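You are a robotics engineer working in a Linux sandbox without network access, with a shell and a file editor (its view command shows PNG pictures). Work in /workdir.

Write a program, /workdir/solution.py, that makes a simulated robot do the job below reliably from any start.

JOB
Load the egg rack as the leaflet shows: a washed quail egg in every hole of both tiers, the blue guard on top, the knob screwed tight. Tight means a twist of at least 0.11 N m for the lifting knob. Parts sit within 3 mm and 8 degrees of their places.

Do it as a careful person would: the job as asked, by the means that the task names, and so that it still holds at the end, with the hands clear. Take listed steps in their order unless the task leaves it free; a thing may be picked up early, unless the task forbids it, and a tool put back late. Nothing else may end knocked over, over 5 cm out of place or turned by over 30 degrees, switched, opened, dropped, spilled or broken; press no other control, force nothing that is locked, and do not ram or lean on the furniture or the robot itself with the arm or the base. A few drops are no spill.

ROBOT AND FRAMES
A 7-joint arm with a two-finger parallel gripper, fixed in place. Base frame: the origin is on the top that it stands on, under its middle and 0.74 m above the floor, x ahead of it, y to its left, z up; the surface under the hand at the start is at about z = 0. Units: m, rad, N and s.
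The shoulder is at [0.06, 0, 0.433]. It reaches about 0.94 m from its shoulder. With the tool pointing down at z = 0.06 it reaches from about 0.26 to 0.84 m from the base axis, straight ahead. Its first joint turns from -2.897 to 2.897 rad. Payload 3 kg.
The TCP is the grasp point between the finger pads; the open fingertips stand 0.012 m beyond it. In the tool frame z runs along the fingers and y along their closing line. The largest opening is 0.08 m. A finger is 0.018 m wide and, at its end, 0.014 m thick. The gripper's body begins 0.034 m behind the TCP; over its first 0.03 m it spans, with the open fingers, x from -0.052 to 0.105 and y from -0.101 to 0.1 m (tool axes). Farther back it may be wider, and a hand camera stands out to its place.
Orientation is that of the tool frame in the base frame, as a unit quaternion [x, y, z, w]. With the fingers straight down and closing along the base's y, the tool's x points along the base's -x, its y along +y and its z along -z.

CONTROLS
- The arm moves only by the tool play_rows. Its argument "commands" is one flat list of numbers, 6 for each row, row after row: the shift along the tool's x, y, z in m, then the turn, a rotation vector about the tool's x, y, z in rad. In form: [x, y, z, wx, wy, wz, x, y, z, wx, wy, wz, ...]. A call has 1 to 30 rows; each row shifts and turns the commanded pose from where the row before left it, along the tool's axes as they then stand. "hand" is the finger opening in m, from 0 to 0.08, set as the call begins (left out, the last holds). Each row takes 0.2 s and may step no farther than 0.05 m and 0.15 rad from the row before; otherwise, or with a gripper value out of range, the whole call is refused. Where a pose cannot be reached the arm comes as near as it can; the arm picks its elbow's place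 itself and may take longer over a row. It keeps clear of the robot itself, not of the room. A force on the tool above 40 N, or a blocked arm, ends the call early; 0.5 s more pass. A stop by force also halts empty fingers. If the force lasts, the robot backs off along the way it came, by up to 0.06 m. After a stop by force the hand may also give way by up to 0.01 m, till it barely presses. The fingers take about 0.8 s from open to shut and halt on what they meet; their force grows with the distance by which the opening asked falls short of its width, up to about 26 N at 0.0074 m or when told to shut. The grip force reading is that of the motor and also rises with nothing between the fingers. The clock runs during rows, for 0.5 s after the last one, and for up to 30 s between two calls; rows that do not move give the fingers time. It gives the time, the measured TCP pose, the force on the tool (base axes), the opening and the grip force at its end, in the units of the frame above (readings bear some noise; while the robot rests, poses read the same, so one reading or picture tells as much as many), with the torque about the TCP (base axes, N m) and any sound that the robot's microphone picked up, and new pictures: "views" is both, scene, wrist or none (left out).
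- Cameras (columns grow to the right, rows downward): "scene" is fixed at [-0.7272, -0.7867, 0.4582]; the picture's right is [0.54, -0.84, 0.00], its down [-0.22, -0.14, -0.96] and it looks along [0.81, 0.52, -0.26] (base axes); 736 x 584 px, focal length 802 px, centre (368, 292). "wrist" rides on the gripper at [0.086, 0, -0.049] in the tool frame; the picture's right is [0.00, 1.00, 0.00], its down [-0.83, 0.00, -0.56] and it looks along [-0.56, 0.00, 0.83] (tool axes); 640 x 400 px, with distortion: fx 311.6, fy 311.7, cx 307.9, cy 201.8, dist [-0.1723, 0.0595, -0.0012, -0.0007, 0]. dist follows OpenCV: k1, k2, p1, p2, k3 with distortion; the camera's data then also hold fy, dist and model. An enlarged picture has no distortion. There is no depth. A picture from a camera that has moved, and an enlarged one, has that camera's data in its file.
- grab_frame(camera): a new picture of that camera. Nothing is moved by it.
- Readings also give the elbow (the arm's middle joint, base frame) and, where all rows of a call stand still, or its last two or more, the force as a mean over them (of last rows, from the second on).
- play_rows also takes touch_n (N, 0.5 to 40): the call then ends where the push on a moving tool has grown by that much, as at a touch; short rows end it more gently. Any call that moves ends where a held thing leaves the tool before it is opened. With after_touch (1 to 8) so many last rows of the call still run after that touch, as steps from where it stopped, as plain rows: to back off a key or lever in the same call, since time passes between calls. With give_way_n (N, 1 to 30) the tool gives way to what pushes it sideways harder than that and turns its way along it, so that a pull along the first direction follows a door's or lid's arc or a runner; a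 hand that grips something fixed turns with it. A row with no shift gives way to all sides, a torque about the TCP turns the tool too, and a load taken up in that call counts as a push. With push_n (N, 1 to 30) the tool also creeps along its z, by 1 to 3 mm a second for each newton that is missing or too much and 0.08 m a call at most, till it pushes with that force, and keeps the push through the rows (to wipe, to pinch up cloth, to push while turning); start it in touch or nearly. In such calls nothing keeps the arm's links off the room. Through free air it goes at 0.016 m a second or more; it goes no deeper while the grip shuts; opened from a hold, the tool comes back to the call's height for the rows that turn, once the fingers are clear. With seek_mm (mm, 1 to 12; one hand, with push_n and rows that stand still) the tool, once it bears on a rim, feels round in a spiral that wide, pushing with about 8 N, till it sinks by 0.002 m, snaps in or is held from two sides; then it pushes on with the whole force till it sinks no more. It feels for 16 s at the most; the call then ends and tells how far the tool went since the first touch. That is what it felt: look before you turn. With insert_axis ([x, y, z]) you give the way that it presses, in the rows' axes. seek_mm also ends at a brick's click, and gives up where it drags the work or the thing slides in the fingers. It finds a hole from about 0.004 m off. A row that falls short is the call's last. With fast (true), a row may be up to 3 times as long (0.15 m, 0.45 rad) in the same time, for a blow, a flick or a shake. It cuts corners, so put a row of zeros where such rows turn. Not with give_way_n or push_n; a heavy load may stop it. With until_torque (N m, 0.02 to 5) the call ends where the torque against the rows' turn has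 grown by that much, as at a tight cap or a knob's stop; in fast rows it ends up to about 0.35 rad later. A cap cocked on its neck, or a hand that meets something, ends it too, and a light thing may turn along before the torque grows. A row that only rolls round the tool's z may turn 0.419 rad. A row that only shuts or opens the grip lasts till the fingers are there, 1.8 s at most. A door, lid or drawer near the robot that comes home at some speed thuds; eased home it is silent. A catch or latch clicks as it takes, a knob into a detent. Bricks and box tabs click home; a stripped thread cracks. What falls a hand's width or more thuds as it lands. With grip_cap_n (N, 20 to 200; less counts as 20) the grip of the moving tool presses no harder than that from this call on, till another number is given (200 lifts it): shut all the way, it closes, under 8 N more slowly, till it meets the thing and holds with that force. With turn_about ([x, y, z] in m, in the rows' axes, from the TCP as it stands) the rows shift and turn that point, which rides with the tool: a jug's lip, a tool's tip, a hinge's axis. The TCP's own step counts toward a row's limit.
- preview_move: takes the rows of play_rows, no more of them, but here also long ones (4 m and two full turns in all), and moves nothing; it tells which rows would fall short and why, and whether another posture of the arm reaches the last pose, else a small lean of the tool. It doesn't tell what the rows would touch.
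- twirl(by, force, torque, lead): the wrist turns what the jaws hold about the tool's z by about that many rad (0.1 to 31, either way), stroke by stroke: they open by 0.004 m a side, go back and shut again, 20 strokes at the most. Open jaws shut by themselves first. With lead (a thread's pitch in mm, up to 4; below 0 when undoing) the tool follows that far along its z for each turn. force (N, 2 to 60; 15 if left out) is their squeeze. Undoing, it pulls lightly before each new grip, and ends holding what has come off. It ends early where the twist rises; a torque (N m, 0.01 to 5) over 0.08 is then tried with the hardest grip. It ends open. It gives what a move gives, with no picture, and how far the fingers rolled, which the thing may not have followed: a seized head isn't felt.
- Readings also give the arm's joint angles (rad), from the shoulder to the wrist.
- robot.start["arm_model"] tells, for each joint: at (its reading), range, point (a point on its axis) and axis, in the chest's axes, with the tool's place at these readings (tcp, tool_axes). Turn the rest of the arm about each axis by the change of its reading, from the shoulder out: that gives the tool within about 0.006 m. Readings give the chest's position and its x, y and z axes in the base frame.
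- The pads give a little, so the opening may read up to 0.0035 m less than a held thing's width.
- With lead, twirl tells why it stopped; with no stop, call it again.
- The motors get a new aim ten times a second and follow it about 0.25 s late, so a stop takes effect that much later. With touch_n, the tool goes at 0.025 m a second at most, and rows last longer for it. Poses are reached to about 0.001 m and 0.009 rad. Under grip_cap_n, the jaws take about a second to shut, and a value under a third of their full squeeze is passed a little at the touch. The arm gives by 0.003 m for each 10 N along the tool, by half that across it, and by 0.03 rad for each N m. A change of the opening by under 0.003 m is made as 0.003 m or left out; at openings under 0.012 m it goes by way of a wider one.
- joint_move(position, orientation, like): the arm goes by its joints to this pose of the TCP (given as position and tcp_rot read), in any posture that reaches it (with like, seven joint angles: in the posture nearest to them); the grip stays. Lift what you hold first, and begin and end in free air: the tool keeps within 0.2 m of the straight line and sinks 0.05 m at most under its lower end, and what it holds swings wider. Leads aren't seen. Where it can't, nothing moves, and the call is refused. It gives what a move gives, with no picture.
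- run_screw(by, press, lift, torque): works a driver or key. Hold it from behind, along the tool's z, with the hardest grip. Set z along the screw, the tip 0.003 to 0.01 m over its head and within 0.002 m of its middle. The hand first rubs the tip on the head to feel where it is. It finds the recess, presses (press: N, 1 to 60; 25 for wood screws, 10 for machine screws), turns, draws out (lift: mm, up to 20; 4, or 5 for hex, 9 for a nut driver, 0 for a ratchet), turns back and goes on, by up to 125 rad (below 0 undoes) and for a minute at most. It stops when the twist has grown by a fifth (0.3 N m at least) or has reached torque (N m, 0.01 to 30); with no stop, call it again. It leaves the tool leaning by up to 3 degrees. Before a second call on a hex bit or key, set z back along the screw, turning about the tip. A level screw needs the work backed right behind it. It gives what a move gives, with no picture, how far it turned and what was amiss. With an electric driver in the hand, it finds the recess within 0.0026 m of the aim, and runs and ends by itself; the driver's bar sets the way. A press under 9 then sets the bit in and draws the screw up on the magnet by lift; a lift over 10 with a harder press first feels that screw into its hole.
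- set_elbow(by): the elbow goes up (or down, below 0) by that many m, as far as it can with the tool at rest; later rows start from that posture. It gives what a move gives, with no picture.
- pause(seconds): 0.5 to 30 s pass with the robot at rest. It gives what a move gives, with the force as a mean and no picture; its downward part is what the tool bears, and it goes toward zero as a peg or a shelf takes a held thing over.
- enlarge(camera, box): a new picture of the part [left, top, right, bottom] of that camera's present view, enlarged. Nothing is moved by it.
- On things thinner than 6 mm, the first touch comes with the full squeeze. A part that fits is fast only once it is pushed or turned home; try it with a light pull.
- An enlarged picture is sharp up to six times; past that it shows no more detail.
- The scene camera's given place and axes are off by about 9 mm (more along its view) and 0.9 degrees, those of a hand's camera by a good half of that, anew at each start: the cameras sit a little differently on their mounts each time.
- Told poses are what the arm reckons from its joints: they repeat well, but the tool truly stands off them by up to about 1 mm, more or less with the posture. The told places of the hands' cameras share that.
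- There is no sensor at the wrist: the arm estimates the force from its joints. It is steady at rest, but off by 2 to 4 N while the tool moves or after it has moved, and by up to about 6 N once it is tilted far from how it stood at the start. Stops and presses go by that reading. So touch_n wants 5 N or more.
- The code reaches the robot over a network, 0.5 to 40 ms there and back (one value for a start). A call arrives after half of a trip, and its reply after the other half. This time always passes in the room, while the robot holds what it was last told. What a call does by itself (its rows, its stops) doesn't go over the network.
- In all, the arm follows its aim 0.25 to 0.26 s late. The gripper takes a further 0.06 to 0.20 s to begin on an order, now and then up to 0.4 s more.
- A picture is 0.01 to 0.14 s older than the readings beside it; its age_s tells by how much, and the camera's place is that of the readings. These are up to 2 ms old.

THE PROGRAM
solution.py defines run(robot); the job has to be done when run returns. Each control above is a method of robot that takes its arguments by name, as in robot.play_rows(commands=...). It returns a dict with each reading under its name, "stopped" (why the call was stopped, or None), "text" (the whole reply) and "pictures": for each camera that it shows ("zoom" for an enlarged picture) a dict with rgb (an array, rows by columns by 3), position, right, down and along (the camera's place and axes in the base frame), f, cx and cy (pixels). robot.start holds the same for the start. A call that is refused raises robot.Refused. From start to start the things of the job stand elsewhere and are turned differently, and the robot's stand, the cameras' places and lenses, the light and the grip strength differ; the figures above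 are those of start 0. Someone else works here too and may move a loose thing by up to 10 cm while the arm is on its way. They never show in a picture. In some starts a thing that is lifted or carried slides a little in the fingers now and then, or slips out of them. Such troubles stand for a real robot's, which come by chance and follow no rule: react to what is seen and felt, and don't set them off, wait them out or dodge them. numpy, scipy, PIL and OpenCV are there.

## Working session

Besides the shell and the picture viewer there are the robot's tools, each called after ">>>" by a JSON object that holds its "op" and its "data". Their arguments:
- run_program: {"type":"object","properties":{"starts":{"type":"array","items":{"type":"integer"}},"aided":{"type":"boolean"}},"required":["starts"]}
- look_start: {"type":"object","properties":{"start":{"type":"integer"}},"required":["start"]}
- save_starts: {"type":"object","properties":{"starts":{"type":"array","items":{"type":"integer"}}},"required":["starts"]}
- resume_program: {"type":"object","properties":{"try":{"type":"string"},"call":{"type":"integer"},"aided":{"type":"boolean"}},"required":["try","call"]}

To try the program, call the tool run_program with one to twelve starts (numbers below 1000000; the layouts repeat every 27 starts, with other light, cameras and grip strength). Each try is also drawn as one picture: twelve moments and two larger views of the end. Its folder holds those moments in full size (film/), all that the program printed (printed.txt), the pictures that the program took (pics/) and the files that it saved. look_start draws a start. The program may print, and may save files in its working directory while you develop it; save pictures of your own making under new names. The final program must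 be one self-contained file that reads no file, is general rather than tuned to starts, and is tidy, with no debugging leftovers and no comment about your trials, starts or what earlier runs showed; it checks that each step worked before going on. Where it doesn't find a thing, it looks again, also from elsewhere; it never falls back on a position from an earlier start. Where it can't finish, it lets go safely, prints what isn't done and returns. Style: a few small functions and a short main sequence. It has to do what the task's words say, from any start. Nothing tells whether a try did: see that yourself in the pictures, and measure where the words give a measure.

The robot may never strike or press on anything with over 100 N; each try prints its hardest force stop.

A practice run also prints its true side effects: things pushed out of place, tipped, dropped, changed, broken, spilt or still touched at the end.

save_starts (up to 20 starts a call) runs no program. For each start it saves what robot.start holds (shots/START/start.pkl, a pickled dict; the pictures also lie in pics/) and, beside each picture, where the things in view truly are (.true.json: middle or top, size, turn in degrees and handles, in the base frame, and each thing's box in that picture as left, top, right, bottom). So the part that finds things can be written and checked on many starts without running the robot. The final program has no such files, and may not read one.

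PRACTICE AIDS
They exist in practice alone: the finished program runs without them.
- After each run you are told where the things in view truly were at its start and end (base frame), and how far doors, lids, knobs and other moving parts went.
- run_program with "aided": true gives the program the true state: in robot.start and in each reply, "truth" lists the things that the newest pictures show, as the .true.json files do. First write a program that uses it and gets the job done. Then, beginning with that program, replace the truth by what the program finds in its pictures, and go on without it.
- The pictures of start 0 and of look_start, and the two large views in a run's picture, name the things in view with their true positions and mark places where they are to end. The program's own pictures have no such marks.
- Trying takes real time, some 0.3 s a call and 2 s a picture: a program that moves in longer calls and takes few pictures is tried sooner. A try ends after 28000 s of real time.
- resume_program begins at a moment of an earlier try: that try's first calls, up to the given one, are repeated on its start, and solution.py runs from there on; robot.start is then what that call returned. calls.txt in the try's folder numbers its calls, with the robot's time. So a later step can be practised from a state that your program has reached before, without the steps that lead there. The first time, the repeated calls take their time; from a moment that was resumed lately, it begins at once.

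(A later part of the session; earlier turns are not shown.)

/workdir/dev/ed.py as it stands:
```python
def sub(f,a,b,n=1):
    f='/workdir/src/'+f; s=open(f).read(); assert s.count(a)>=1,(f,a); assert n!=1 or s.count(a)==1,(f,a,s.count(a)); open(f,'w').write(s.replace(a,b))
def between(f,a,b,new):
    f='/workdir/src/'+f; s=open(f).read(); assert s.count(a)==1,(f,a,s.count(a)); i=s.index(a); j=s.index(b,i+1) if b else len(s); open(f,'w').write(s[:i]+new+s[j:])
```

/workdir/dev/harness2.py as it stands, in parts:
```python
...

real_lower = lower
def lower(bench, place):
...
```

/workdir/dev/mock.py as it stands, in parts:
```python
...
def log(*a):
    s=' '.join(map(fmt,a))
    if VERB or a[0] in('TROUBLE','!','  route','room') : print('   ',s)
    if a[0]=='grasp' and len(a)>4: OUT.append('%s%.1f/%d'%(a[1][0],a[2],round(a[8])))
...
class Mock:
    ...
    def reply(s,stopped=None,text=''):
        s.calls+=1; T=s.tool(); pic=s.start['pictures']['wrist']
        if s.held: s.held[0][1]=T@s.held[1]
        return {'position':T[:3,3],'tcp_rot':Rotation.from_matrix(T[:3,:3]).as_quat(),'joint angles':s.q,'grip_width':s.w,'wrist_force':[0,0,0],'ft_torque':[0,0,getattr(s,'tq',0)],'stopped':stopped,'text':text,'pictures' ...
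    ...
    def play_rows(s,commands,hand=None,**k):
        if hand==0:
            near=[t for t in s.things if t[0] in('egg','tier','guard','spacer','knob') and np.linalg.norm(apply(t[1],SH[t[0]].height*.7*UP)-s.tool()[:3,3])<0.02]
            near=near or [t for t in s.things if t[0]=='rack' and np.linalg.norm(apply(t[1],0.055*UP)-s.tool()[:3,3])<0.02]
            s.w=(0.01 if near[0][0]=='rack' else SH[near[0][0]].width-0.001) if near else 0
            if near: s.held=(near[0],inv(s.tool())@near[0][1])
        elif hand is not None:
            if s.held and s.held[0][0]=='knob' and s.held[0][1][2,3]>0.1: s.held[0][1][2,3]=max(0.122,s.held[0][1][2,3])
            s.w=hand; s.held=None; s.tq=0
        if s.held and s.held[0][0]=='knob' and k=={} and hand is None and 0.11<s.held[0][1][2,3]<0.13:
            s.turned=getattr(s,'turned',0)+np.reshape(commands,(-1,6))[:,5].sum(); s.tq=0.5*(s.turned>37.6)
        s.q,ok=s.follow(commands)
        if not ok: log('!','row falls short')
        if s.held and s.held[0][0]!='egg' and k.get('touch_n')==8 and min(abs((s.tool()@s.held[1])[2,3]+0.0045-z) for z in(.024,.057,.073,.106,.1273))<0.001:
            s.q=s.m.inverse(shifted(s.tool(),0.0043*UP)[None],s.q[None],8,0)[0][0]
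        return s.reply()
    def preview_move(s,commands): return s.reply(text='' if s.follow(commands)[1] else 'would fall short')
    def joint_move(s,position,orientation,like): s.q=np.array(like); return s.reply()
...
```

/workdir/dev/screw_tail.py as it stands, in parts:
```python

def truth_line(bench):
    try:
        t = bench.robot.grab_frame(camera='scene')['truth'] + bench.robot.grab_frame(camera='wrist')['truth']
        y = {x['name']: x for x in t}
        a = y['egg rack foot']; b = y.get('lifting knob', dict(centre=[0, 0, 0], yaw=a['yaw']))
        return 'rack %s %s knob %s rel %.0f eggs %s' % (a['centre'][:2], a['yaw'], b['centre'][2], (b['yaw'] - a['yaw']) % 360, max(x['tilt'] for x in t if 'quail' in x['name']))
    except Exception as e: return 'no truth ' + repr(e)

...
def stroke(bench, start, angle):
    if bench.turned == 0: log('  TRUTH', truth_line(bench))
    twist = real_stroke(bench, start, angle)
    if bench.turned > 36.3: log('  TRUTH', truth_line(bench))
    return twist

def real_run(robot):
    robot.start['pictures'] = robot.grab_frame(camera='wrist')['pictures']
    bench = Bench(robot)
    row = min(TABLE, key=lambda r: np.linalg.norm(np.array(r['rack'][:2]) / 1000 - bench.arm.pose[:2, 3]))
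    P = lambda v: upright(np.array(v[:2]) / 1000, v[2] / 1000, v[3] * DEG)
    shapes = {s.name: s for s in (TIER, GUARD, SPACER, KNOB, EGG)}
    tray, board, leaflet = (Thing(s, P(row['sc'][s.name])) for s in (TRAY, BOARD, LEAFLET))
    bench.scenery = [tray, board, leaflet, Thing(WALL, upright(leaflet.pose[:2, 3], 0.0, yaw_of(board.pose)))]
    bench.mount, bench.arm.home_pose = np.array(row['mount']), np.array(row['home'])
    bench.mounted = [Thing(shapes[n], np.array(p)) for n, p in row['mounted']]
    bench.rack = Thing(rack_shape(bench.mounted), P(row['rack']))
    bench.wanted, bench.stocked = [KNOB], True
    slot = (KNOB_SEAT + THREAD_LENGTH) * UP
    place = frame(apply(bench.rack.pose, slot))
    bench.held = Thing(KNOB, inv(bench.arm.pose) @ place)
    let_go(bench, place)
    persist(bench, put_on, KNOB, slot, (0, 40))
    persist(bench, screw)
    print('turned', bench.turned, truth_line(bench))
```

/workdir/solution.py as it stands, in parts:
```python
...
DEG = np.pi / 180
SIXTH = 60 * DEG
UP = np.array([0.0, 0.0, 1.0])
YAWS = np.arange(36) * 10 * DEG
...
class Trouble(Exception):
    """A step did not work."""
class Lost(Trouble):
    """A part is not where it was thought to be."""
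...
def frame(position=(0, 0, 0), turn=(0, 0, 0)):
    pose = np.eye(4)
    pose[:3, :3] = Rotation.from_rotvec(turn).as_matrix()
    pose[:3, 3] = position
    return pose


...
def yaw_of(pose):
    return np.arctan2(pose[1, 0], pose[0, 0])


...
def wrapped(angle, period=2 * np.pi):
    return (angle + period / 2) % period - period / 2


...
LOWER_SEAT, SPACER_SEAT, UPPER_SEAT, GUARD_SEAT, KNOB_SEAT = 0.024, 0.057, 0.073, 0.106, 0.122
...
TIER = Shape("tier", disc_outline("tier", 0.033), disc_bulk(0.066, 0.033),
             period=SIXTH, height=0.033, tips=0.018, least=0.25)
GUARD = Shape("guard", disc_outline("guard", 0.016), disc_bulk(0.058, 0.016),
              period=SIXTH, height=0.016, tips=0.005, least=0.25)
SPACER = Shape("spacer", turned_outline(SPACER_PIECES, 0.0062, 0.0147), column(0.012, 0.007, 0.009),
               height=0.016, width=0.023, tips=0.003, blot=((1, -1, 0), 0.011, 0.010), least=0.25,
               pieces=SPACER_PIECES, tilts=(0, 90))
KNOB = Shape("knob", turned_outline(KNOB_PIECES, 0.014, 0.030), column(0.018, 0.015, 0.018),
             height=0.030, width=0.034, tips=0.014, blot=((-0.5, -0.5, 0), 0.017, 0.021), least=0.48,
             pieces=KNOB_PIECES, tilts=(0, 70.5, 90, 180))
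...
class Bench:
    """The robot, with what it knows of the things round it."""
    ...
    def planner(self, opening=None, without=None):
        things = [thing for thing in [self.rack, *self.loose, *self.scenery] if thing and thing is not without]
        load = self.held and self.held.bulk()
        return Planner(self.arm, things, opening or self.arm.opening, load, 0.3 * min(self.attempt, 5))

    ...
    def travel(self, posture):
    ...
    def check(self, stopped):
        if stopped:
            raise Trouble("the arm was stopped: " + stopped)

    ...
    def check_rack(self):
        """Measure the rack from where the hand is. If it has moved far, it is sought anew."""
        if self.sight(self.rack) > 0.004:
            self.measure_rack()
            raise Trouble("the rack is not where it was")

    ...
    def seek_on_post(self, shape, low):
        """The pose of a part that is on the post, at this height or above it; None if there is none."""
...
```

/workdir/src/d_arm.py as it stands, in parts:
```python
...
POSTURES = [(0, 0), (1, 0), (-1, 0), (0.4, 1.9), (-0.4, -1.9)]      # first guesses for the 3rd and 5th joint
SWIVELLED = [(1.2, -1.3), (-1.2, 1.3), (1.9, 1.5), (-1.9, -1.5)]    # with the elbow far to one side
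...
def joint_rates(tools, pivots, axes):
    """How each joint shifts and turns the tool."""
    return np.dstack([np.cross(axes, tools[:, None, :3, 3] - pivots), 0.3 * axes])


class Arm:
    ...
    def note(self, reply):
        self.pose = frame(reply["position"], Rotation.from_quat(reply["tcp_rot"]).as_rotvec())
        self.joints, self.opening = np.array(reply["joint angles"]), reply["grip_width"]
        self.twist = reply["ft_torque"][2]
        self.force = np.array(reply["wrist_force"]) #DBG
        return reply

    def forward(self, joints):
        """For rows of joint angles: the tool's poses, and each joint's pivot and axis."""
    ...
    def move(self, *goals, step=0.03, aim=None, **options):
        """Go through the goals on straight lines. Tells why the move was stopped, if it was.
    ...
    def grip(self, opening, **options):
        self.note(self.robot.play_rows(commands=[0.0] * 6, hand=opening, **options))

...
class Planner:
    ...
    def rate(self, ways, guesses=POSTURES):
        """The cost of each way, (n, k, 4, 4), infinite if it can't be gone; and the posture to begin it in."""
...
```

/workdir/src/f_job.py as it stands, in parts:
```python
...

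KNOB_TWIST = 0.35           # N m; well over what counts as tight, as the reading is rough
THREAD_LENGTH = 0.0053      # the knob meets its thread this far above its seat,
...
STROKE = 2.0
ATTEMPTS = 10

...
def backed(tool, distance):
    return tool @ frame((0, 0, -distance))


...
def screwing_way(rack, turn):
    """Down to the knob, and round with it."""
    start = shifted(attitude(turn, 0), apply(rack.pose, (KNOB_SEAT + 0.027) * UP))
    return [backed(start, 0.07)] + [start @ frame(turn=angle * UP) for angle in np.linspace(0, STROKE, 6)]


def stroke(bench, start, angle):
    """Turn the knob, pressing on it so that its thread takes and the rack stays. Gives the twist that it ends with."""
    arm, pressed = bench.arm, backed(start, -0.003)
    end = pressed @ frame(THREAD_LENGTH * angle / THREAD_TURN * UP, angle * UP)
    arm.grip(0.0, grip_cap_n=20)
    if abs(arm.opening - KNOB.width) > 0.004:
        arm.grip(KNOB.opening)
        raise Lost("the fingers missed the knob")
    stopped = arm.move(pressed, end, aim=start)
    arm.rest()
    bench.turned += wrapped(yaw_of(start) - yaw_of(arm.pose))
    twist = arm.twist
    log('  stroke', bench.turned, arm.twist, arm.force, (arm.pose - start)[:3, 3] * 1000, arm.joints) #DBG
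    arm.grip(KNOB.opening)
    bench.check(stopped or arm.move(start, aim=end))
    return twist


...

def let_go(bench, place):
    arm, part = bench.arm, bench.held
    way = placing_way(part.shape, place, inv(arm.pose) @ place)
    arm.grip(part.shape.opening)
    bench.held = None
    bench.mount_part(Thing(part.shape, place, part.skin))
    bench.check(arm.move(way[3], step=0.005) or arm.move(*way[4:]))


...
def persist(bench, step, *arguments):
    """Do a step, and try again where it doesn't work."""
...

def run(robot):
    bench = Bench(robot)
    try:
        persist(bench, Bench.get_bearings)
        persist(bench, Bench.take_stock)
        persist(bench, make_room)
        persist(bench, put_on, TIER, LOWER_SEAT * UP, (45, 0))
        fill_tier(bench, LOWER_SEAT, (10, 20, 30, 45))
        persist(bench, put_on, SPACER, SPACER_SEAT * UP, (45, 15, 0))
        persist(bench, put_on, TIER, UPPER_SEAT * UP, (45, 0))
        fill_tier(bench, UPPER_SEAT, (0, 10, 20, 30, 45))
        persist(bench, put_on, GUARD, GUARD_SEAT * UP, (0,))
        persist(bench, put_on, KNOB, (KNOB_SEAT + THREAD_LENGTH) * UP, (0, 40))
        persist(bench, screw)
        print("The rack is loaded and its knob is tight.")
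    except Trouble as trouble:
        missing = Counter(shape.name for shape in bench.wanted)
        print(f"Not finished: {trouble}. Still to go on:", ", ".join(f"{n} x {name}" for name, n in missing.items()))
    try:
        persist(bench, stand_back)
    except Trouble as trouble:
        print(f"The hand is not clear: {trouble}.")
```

>>> {"op": "resume_program", "data": {"try": "047_start103", "call": 721, "aided": true}}

```text
start 103: the program ran to its end; ended at 1157 s after 100 calls; force stops 0; side effects: none; picture: runs/050_start103/film.png
truly, at the start (base frame, m): egg rack foot middle [0.351, 0.077, 0.067], turned -65.0 degrees; egg tier middle [0.256, -0.115, 0.027], turned -90.0 degrees; washed quail egg middle [0.214, 0.378, 0.03], turned -90.0 degrees; washed quail egg middle [0.214, 0.326, 0.03], turned 0.0 degrees; washed quail egg middle [0.214, 0.274, 0.03], turned 90.0 degrees; washed quail egg middle [0.214, 0.222, 0.03], turned 180.0 degrees; washed quail egg middle [0.266, 0.378, 0.03], turned -90.0 degrees; washed quail egg middle [0.266, 0.326, 0.03], turned 0.0 degrees; egg tier middle [0.256, -0.275, 0.027], turned -90.0 degrees; washed quail egg middle [0.266, 0.274, 0.03], turned 90.0 degrees; washed quail egg middle [0.266, 0.222, 0.03], turned 180.0 degrees; washed quail egg middle [0.318, 0.378, 0.03], turned -90.0 degrees; washed quail egg middle [0.318, 0.326, 0.03], turned 0.0 degrees; washed quail egg middle [0.318, 0.274, 0.03], turned 90.0 degrees; washed quail egg middle [0.318, 0.222, 0.03], turned 180.0 degrees; orange spacer middle [0.357, -0.339, 0.018], turned -9.0 degrees
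truly, at the end (base frame, m): egg rack foot middle [0.361, 0.109, 0.067], turned -117.0 degrees; egg tier middle [0.362, 0.109, 0.041], turned 3.0 degrees; washed quail egg middle [0.316, 0.106, 0.036], turned 75.0 degrees; washed quail egg middle [0.383, 0.149, 0.085], turned 15.0 degrees; washed quail egg middle [0.386, 0.07, 0.084], turned 128.0 degrees; washed quail egg middle [0.337, 0.147, 0.035], turned -51.0 degrees; washed quail egg middle [0.383, 0.15, 0.036], turned -31.0 degrees; egg tier middle [0.362, 0.109, 0.089], turned -178.0 degrees; washed quail egg middle [0.316, 0.107, 0.085], turned -77.0 degrees; washed quail egg middle [0.34, 0.068, 0.084], turned 129.0 degrees; washed quail egg middle [0.337, 0.148, 0.085], turned -11.0 degrees; washed quail egg middle [0.408, 0.11, 0.084], turned -46.0 degrees; blue egg guard middle [0.362, 0.109, 0.114], turned -118.0 degrees; lifting knob middle [0.361, 0.109, 0.137], turned 58.0 degrees; green egg board middle [0.269, 0.302, 0.016], turned -90.0 degrees; egg rack leaflet middle [0.592, -0.026, 0.133], turned -88.0 degrees
twirl 0.51  30.08  [0.363, 0.11] -65.0  0.138 rel 258 eggs 4
until 0.50 False 30.57  [0.363, 0.11] -65.0  0.138 rel 230 eggs 4
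twirl 0.51  31.08  [0.363, 0.11] -65.0  0.138 rel 202 eggs 4
until 0.50 False 31.58  [0.363, 0.11] -65.0  0.138 rel 173 eggs 4
twirl 0.51  32.08  [0.363, 0.11] -65.0  0.138 rel 144 eggs 4
until 0.50 False 32.58  [0.363, 0.11] -65.0  0.138 rel 116 eggs 4
dead reckoning 38.20  [0.361, 0.111] -69.0  0.137 rel 175 eggs 4
twirl 0.16 the twist at the wrist rose to the torque  38.35  [0.36, 0.11] -86.0  0.137 rel 174 eggs 5
until 0.06 True 38.41  [0.362, 0.11] -87.0  0.137 rel 174 eggs 5
twirl 0.51  38.92  [0.359, 0.109] -109.0  0.137 rel 174 eggs 6
until 0.06 True 38.97  [0.361, 0.109] -110.0  0.137 rel 174 eggs 6
twirl 0.02 the twist at the wrist rose to the torque  38.99  [0.361, 0.108] -116.0  0.137 rel 174 eggs 6
until 0.02 True 39.01  [0.361, 0.109] -117.0  0.137 rel 175 eggs 6
turned 39.006608963937815 rack [0.361, 0.109] -117.0 knob 0.137 rel 175 eggs 6
mounted 17 real 347 s, cpu 1 s
```

```bash
cd /workdir && cat > /tmp/e5.py <<'EOF'
exec(open('/workdir/dev/ed.py').read())
sub('d_arm.py', '''        self.twist = reply["ft_torque"][2]
''', '')
between('f_job.py', 'KNOB_TWIST =', 'ATTEMPTS', '''KNOB_TWIST = 0.25           # N m; well over what counts as tight, as the reading is rough
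THREAD_LENGTH = 0.0053      # the knob meets its thread this far above its seat,
THREAD_TURN = 38.1          # and is tight after about this much of a turn
STROKE = 2.0
''')
between('f_job.py', 'def stroke(bench', 'def let_go(', '''def stroke(bench, start, angle, **until):
    """Turn the knob, pressing on it so that its thread takes and the rack stays. Tells whether it resisted."""
    arm, pressed = bench.arm, backed(start, -0.003)
    end = pressed @ frame(THREAD_LENGTH * angle / THREAD_TURN * UP, angle * UP)
    arm.grip(0.0, grip_cap_n=20)
    if abs(arm.opening - KNOB.width) > 0.004:
        arm.grip(KNOB.opening)
        raise Lost("the fingers missed the knob")
    stopped = arm.move(pressed, end, aim=start, **until)
    bench.turned += wrapped(yaw_of(start) - yaw_of(arm.pose))
    log('  stroke', bench.turned, arm.force, (arm.pose - start)[:3, 3] * 1000, arm.joints) #DBG
    arm.grip(KNOB.opening)
    if stopped and "torque grew" in stopped:
        return True
    bench.check(stopped or arm.move(start, aim=end))
    return False


def strokes(bench, turn, angles, **until):
    """Go down to the knob, turn it by these angles, and see how far the rack went along. Tells whether it resisted."""
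    arm, yaw = bench.arm, yaw_of(bench.rack.pose)
    above, start, *_ = screwing_way(bench.rack, turn)
    try:
        bench.check(arm.move(above, hand=KNOB.opening) or arm.move(start, step=0.005, touch_n=10))
        resisted = any(stroke(bench, start, angle, **until) for angle in angles)
    finally:
        arm.move(above, step=0.01)
    bench.check_rack()
    bench.turned -= wrapped(yaw - yaw_of(bench.rack.pose), SIXTH)
    log('  followed', wrapped(yaw - yaw_of(bench.rack.pose), SIXTH) / DEG, bench.turned) #DBG
    return resisted


def screw(bench):
    """Turn the knob down its thread, till it is felt to be tight and seen to be down."""
    ways = [screwing_way(bench.rack, turn) for turn in YAWS]
    costs, postures = bench.planner(KNOB.opening).rate(ways, POSTURES + SWIVELLED)
    k = costs.argmin()
    log('screw', costs[k], postures[k], np.linalg.svd(joint_rates(*bench.arm.forward(postures[k][None])), compute_uv=False)[:, -1] * 100) #DBG
    if not np.isfinite(costs[k]):
        raise Trouble("there is no clear way to turn the knob")
    bench.travel(postures[k])
    bench.check_rack()
    for _ in range(8):
        left = THREAD_TURN - bench.turned
        if left > 0.2:
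            count = int(left / STROKE) + 1
            strokes(bench, YAWS[k], [left / count] * min(count, 5))
        elif strokes(bench, YAWS[k], [0.5], until_torque=KNOB_TWIST):
            pose = bench.seek_on_post(KNOB, KNOB_SEAT)
            if pose is None or pose[2, 3] > KNOB_SEAT + 0.002:
                raise Trouble("the knob is not seen to be down")
            return
    raise Trouble("the knob does not get tight")


''')
between('f_job.py', 'def run(robot):', None, '''STEPS = [("look round", Bench.get_bearings),
         ("find the parts", Bench.take_stock),
         ("give the rack room", make_room),
         ("put the lower tier on", put_on, TIER, LOWER_SEAT * UP, (45, 0)),
         ("stand its six eggs in", fill_tier, LOWER_SEAT, (10, 20, 30, 45)),
         ("put the spacer on", put_on, SPACER, SPACER_SEAT * UP, (45, 15, 0)),
         ("put the upper tier on", put_on, TIER, UPPER_SEAT * UP, (45, 0)),
         ("stand its six eggs in", fill_tier, UPPER_SEAT, (0, 10, 20, 30, 45)),
         ("put the guard on", put_on, GUARD, GUARD_SEAT * UP, (0,)),
         ("put the knob on", put_on, KNOB, (KNOB_SEAT + THREAD_LENGTH) * UP, (0, 40)),
         ("screw it tight", screw)]


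def run(robot):
    bench = Bench(robot)
    for done, (_, step, *arguments) in enumerate(STEPS):
        try:
            step(bench, *arguments) if step is fill_tier else persist(bench, step, *arguments)
        except Trouble as trouble:
            print(f"Not finished, as {trouble}. Still to do:", ", ".join(name for name, *_ in STEPS[done:]))
            break
    try:
        persist(bench, stand_back)
    except Trouble as trouble:
        print(f"The hand is not clear: {trouble}.")
''') if 0 else None
sub('f_job.py', '''        missing = Counter(shape.name for shape in bench.wanted)
        print(f"Not finished: {trouble}. Still to go on:", ", ".join(f"{n} x {name}" for name, n in missing.items()))
''', '''        missing = [f"put on {count} x {shape.name}" for shape, count in Counter(bench.wanted).items()]
        print(f"Not finished: {trouble}. Still to do:", ", ".join([*missing, "screw the knob tight."]))
''')
s=open('/workdir/dev/mock.py').read()
s=s.replace("        return s.reply()\n    def preview","        return s.reply('the torque grew' if 'until_torque' in k else None)\n    def preview")
open('/workdir/dev/mock.py','w').write(s)
s=open('/workdir/dev/harness2.py').read()
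s=s[:s.index('def truth_line')]+s[s.index('real_lower = lower'):]
s=s.replace("print('turned', bench.turned, truth_line(bench))","print('turned', bench.turned)")
open('/workdir/dev/harness2.py','w').write(s)
s=open('/workdir/dev/screw_tail.py').read()
s=s.replace("def stroke(bench, start, angle):","def stroke(bench, start, angle, **k):").replace("real_stroke(bench, start, angle)","real_stroke(bench, start, angle, **k)")
open('/workdir/dev/screw_tail.py','w').write(s)
EOF
python3 /tmp/e5.py; python3 dev/mock.py 021_start29 | tail -3 | cut -c1-200; ./build.sh
cat > dev/truth_tail.py <<'EOF'

def truth_line(bench):
    try:
        t = bench.robot.grab_frame(camera='scene')['truth'] + bench.robot.grab_frame(camera='wrist')['truth']
        y = {x['name']: x for x in t}
        a = y['egg rack foot']; b = y.get('lifting knob', dict(centre=[0, 0, 0], yaw=a['yaw']))
        return 'rack %s %s knob %s rel %.0f eggs %s' % (a['centre'][:2], a['yaw'], b['centre'][2], (b['yaw'] - a['yaw']) % 360, max(x['tilt'] for x in t if 'quail' in x['name']))
    except Exception as e: return 'no truth ' + repr(e)

real_stroke = stroke
def stroke(bench, start, angle, **k):
    if bench.turned == 0: log('  TRUTH', truth_line(bench))
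    out = real_stroke(bench, start, angle, **k)
    if bench.turned > 37: log('  TRUTH', truth_line(bench))
    return out
EOF
cat dev/truth_tail.py >> solution.py; cp -r src src_027
```

```text
    room (321.5 129.5 0.0 y0.0 t0.0) [34.47 6.08 0.00] 0.20 [0.72 0.52 -0.05 2.34 -0.27 1.05 -0.14]
The rack is loaded and its knob is tight.
021_start29 calls 685 29s t0.8/45 e1.4/10 e1.4/20 e1.0/10 e0.9/10 e0.9/10 e1.5/10 s2.1/15 t0.5/45 e1.9/10 e1.9/20 e1.5/20 e1.5/10 e1.3/10 e2.4/20 g1.1/0 k0.8/0
1703 solution.py
```

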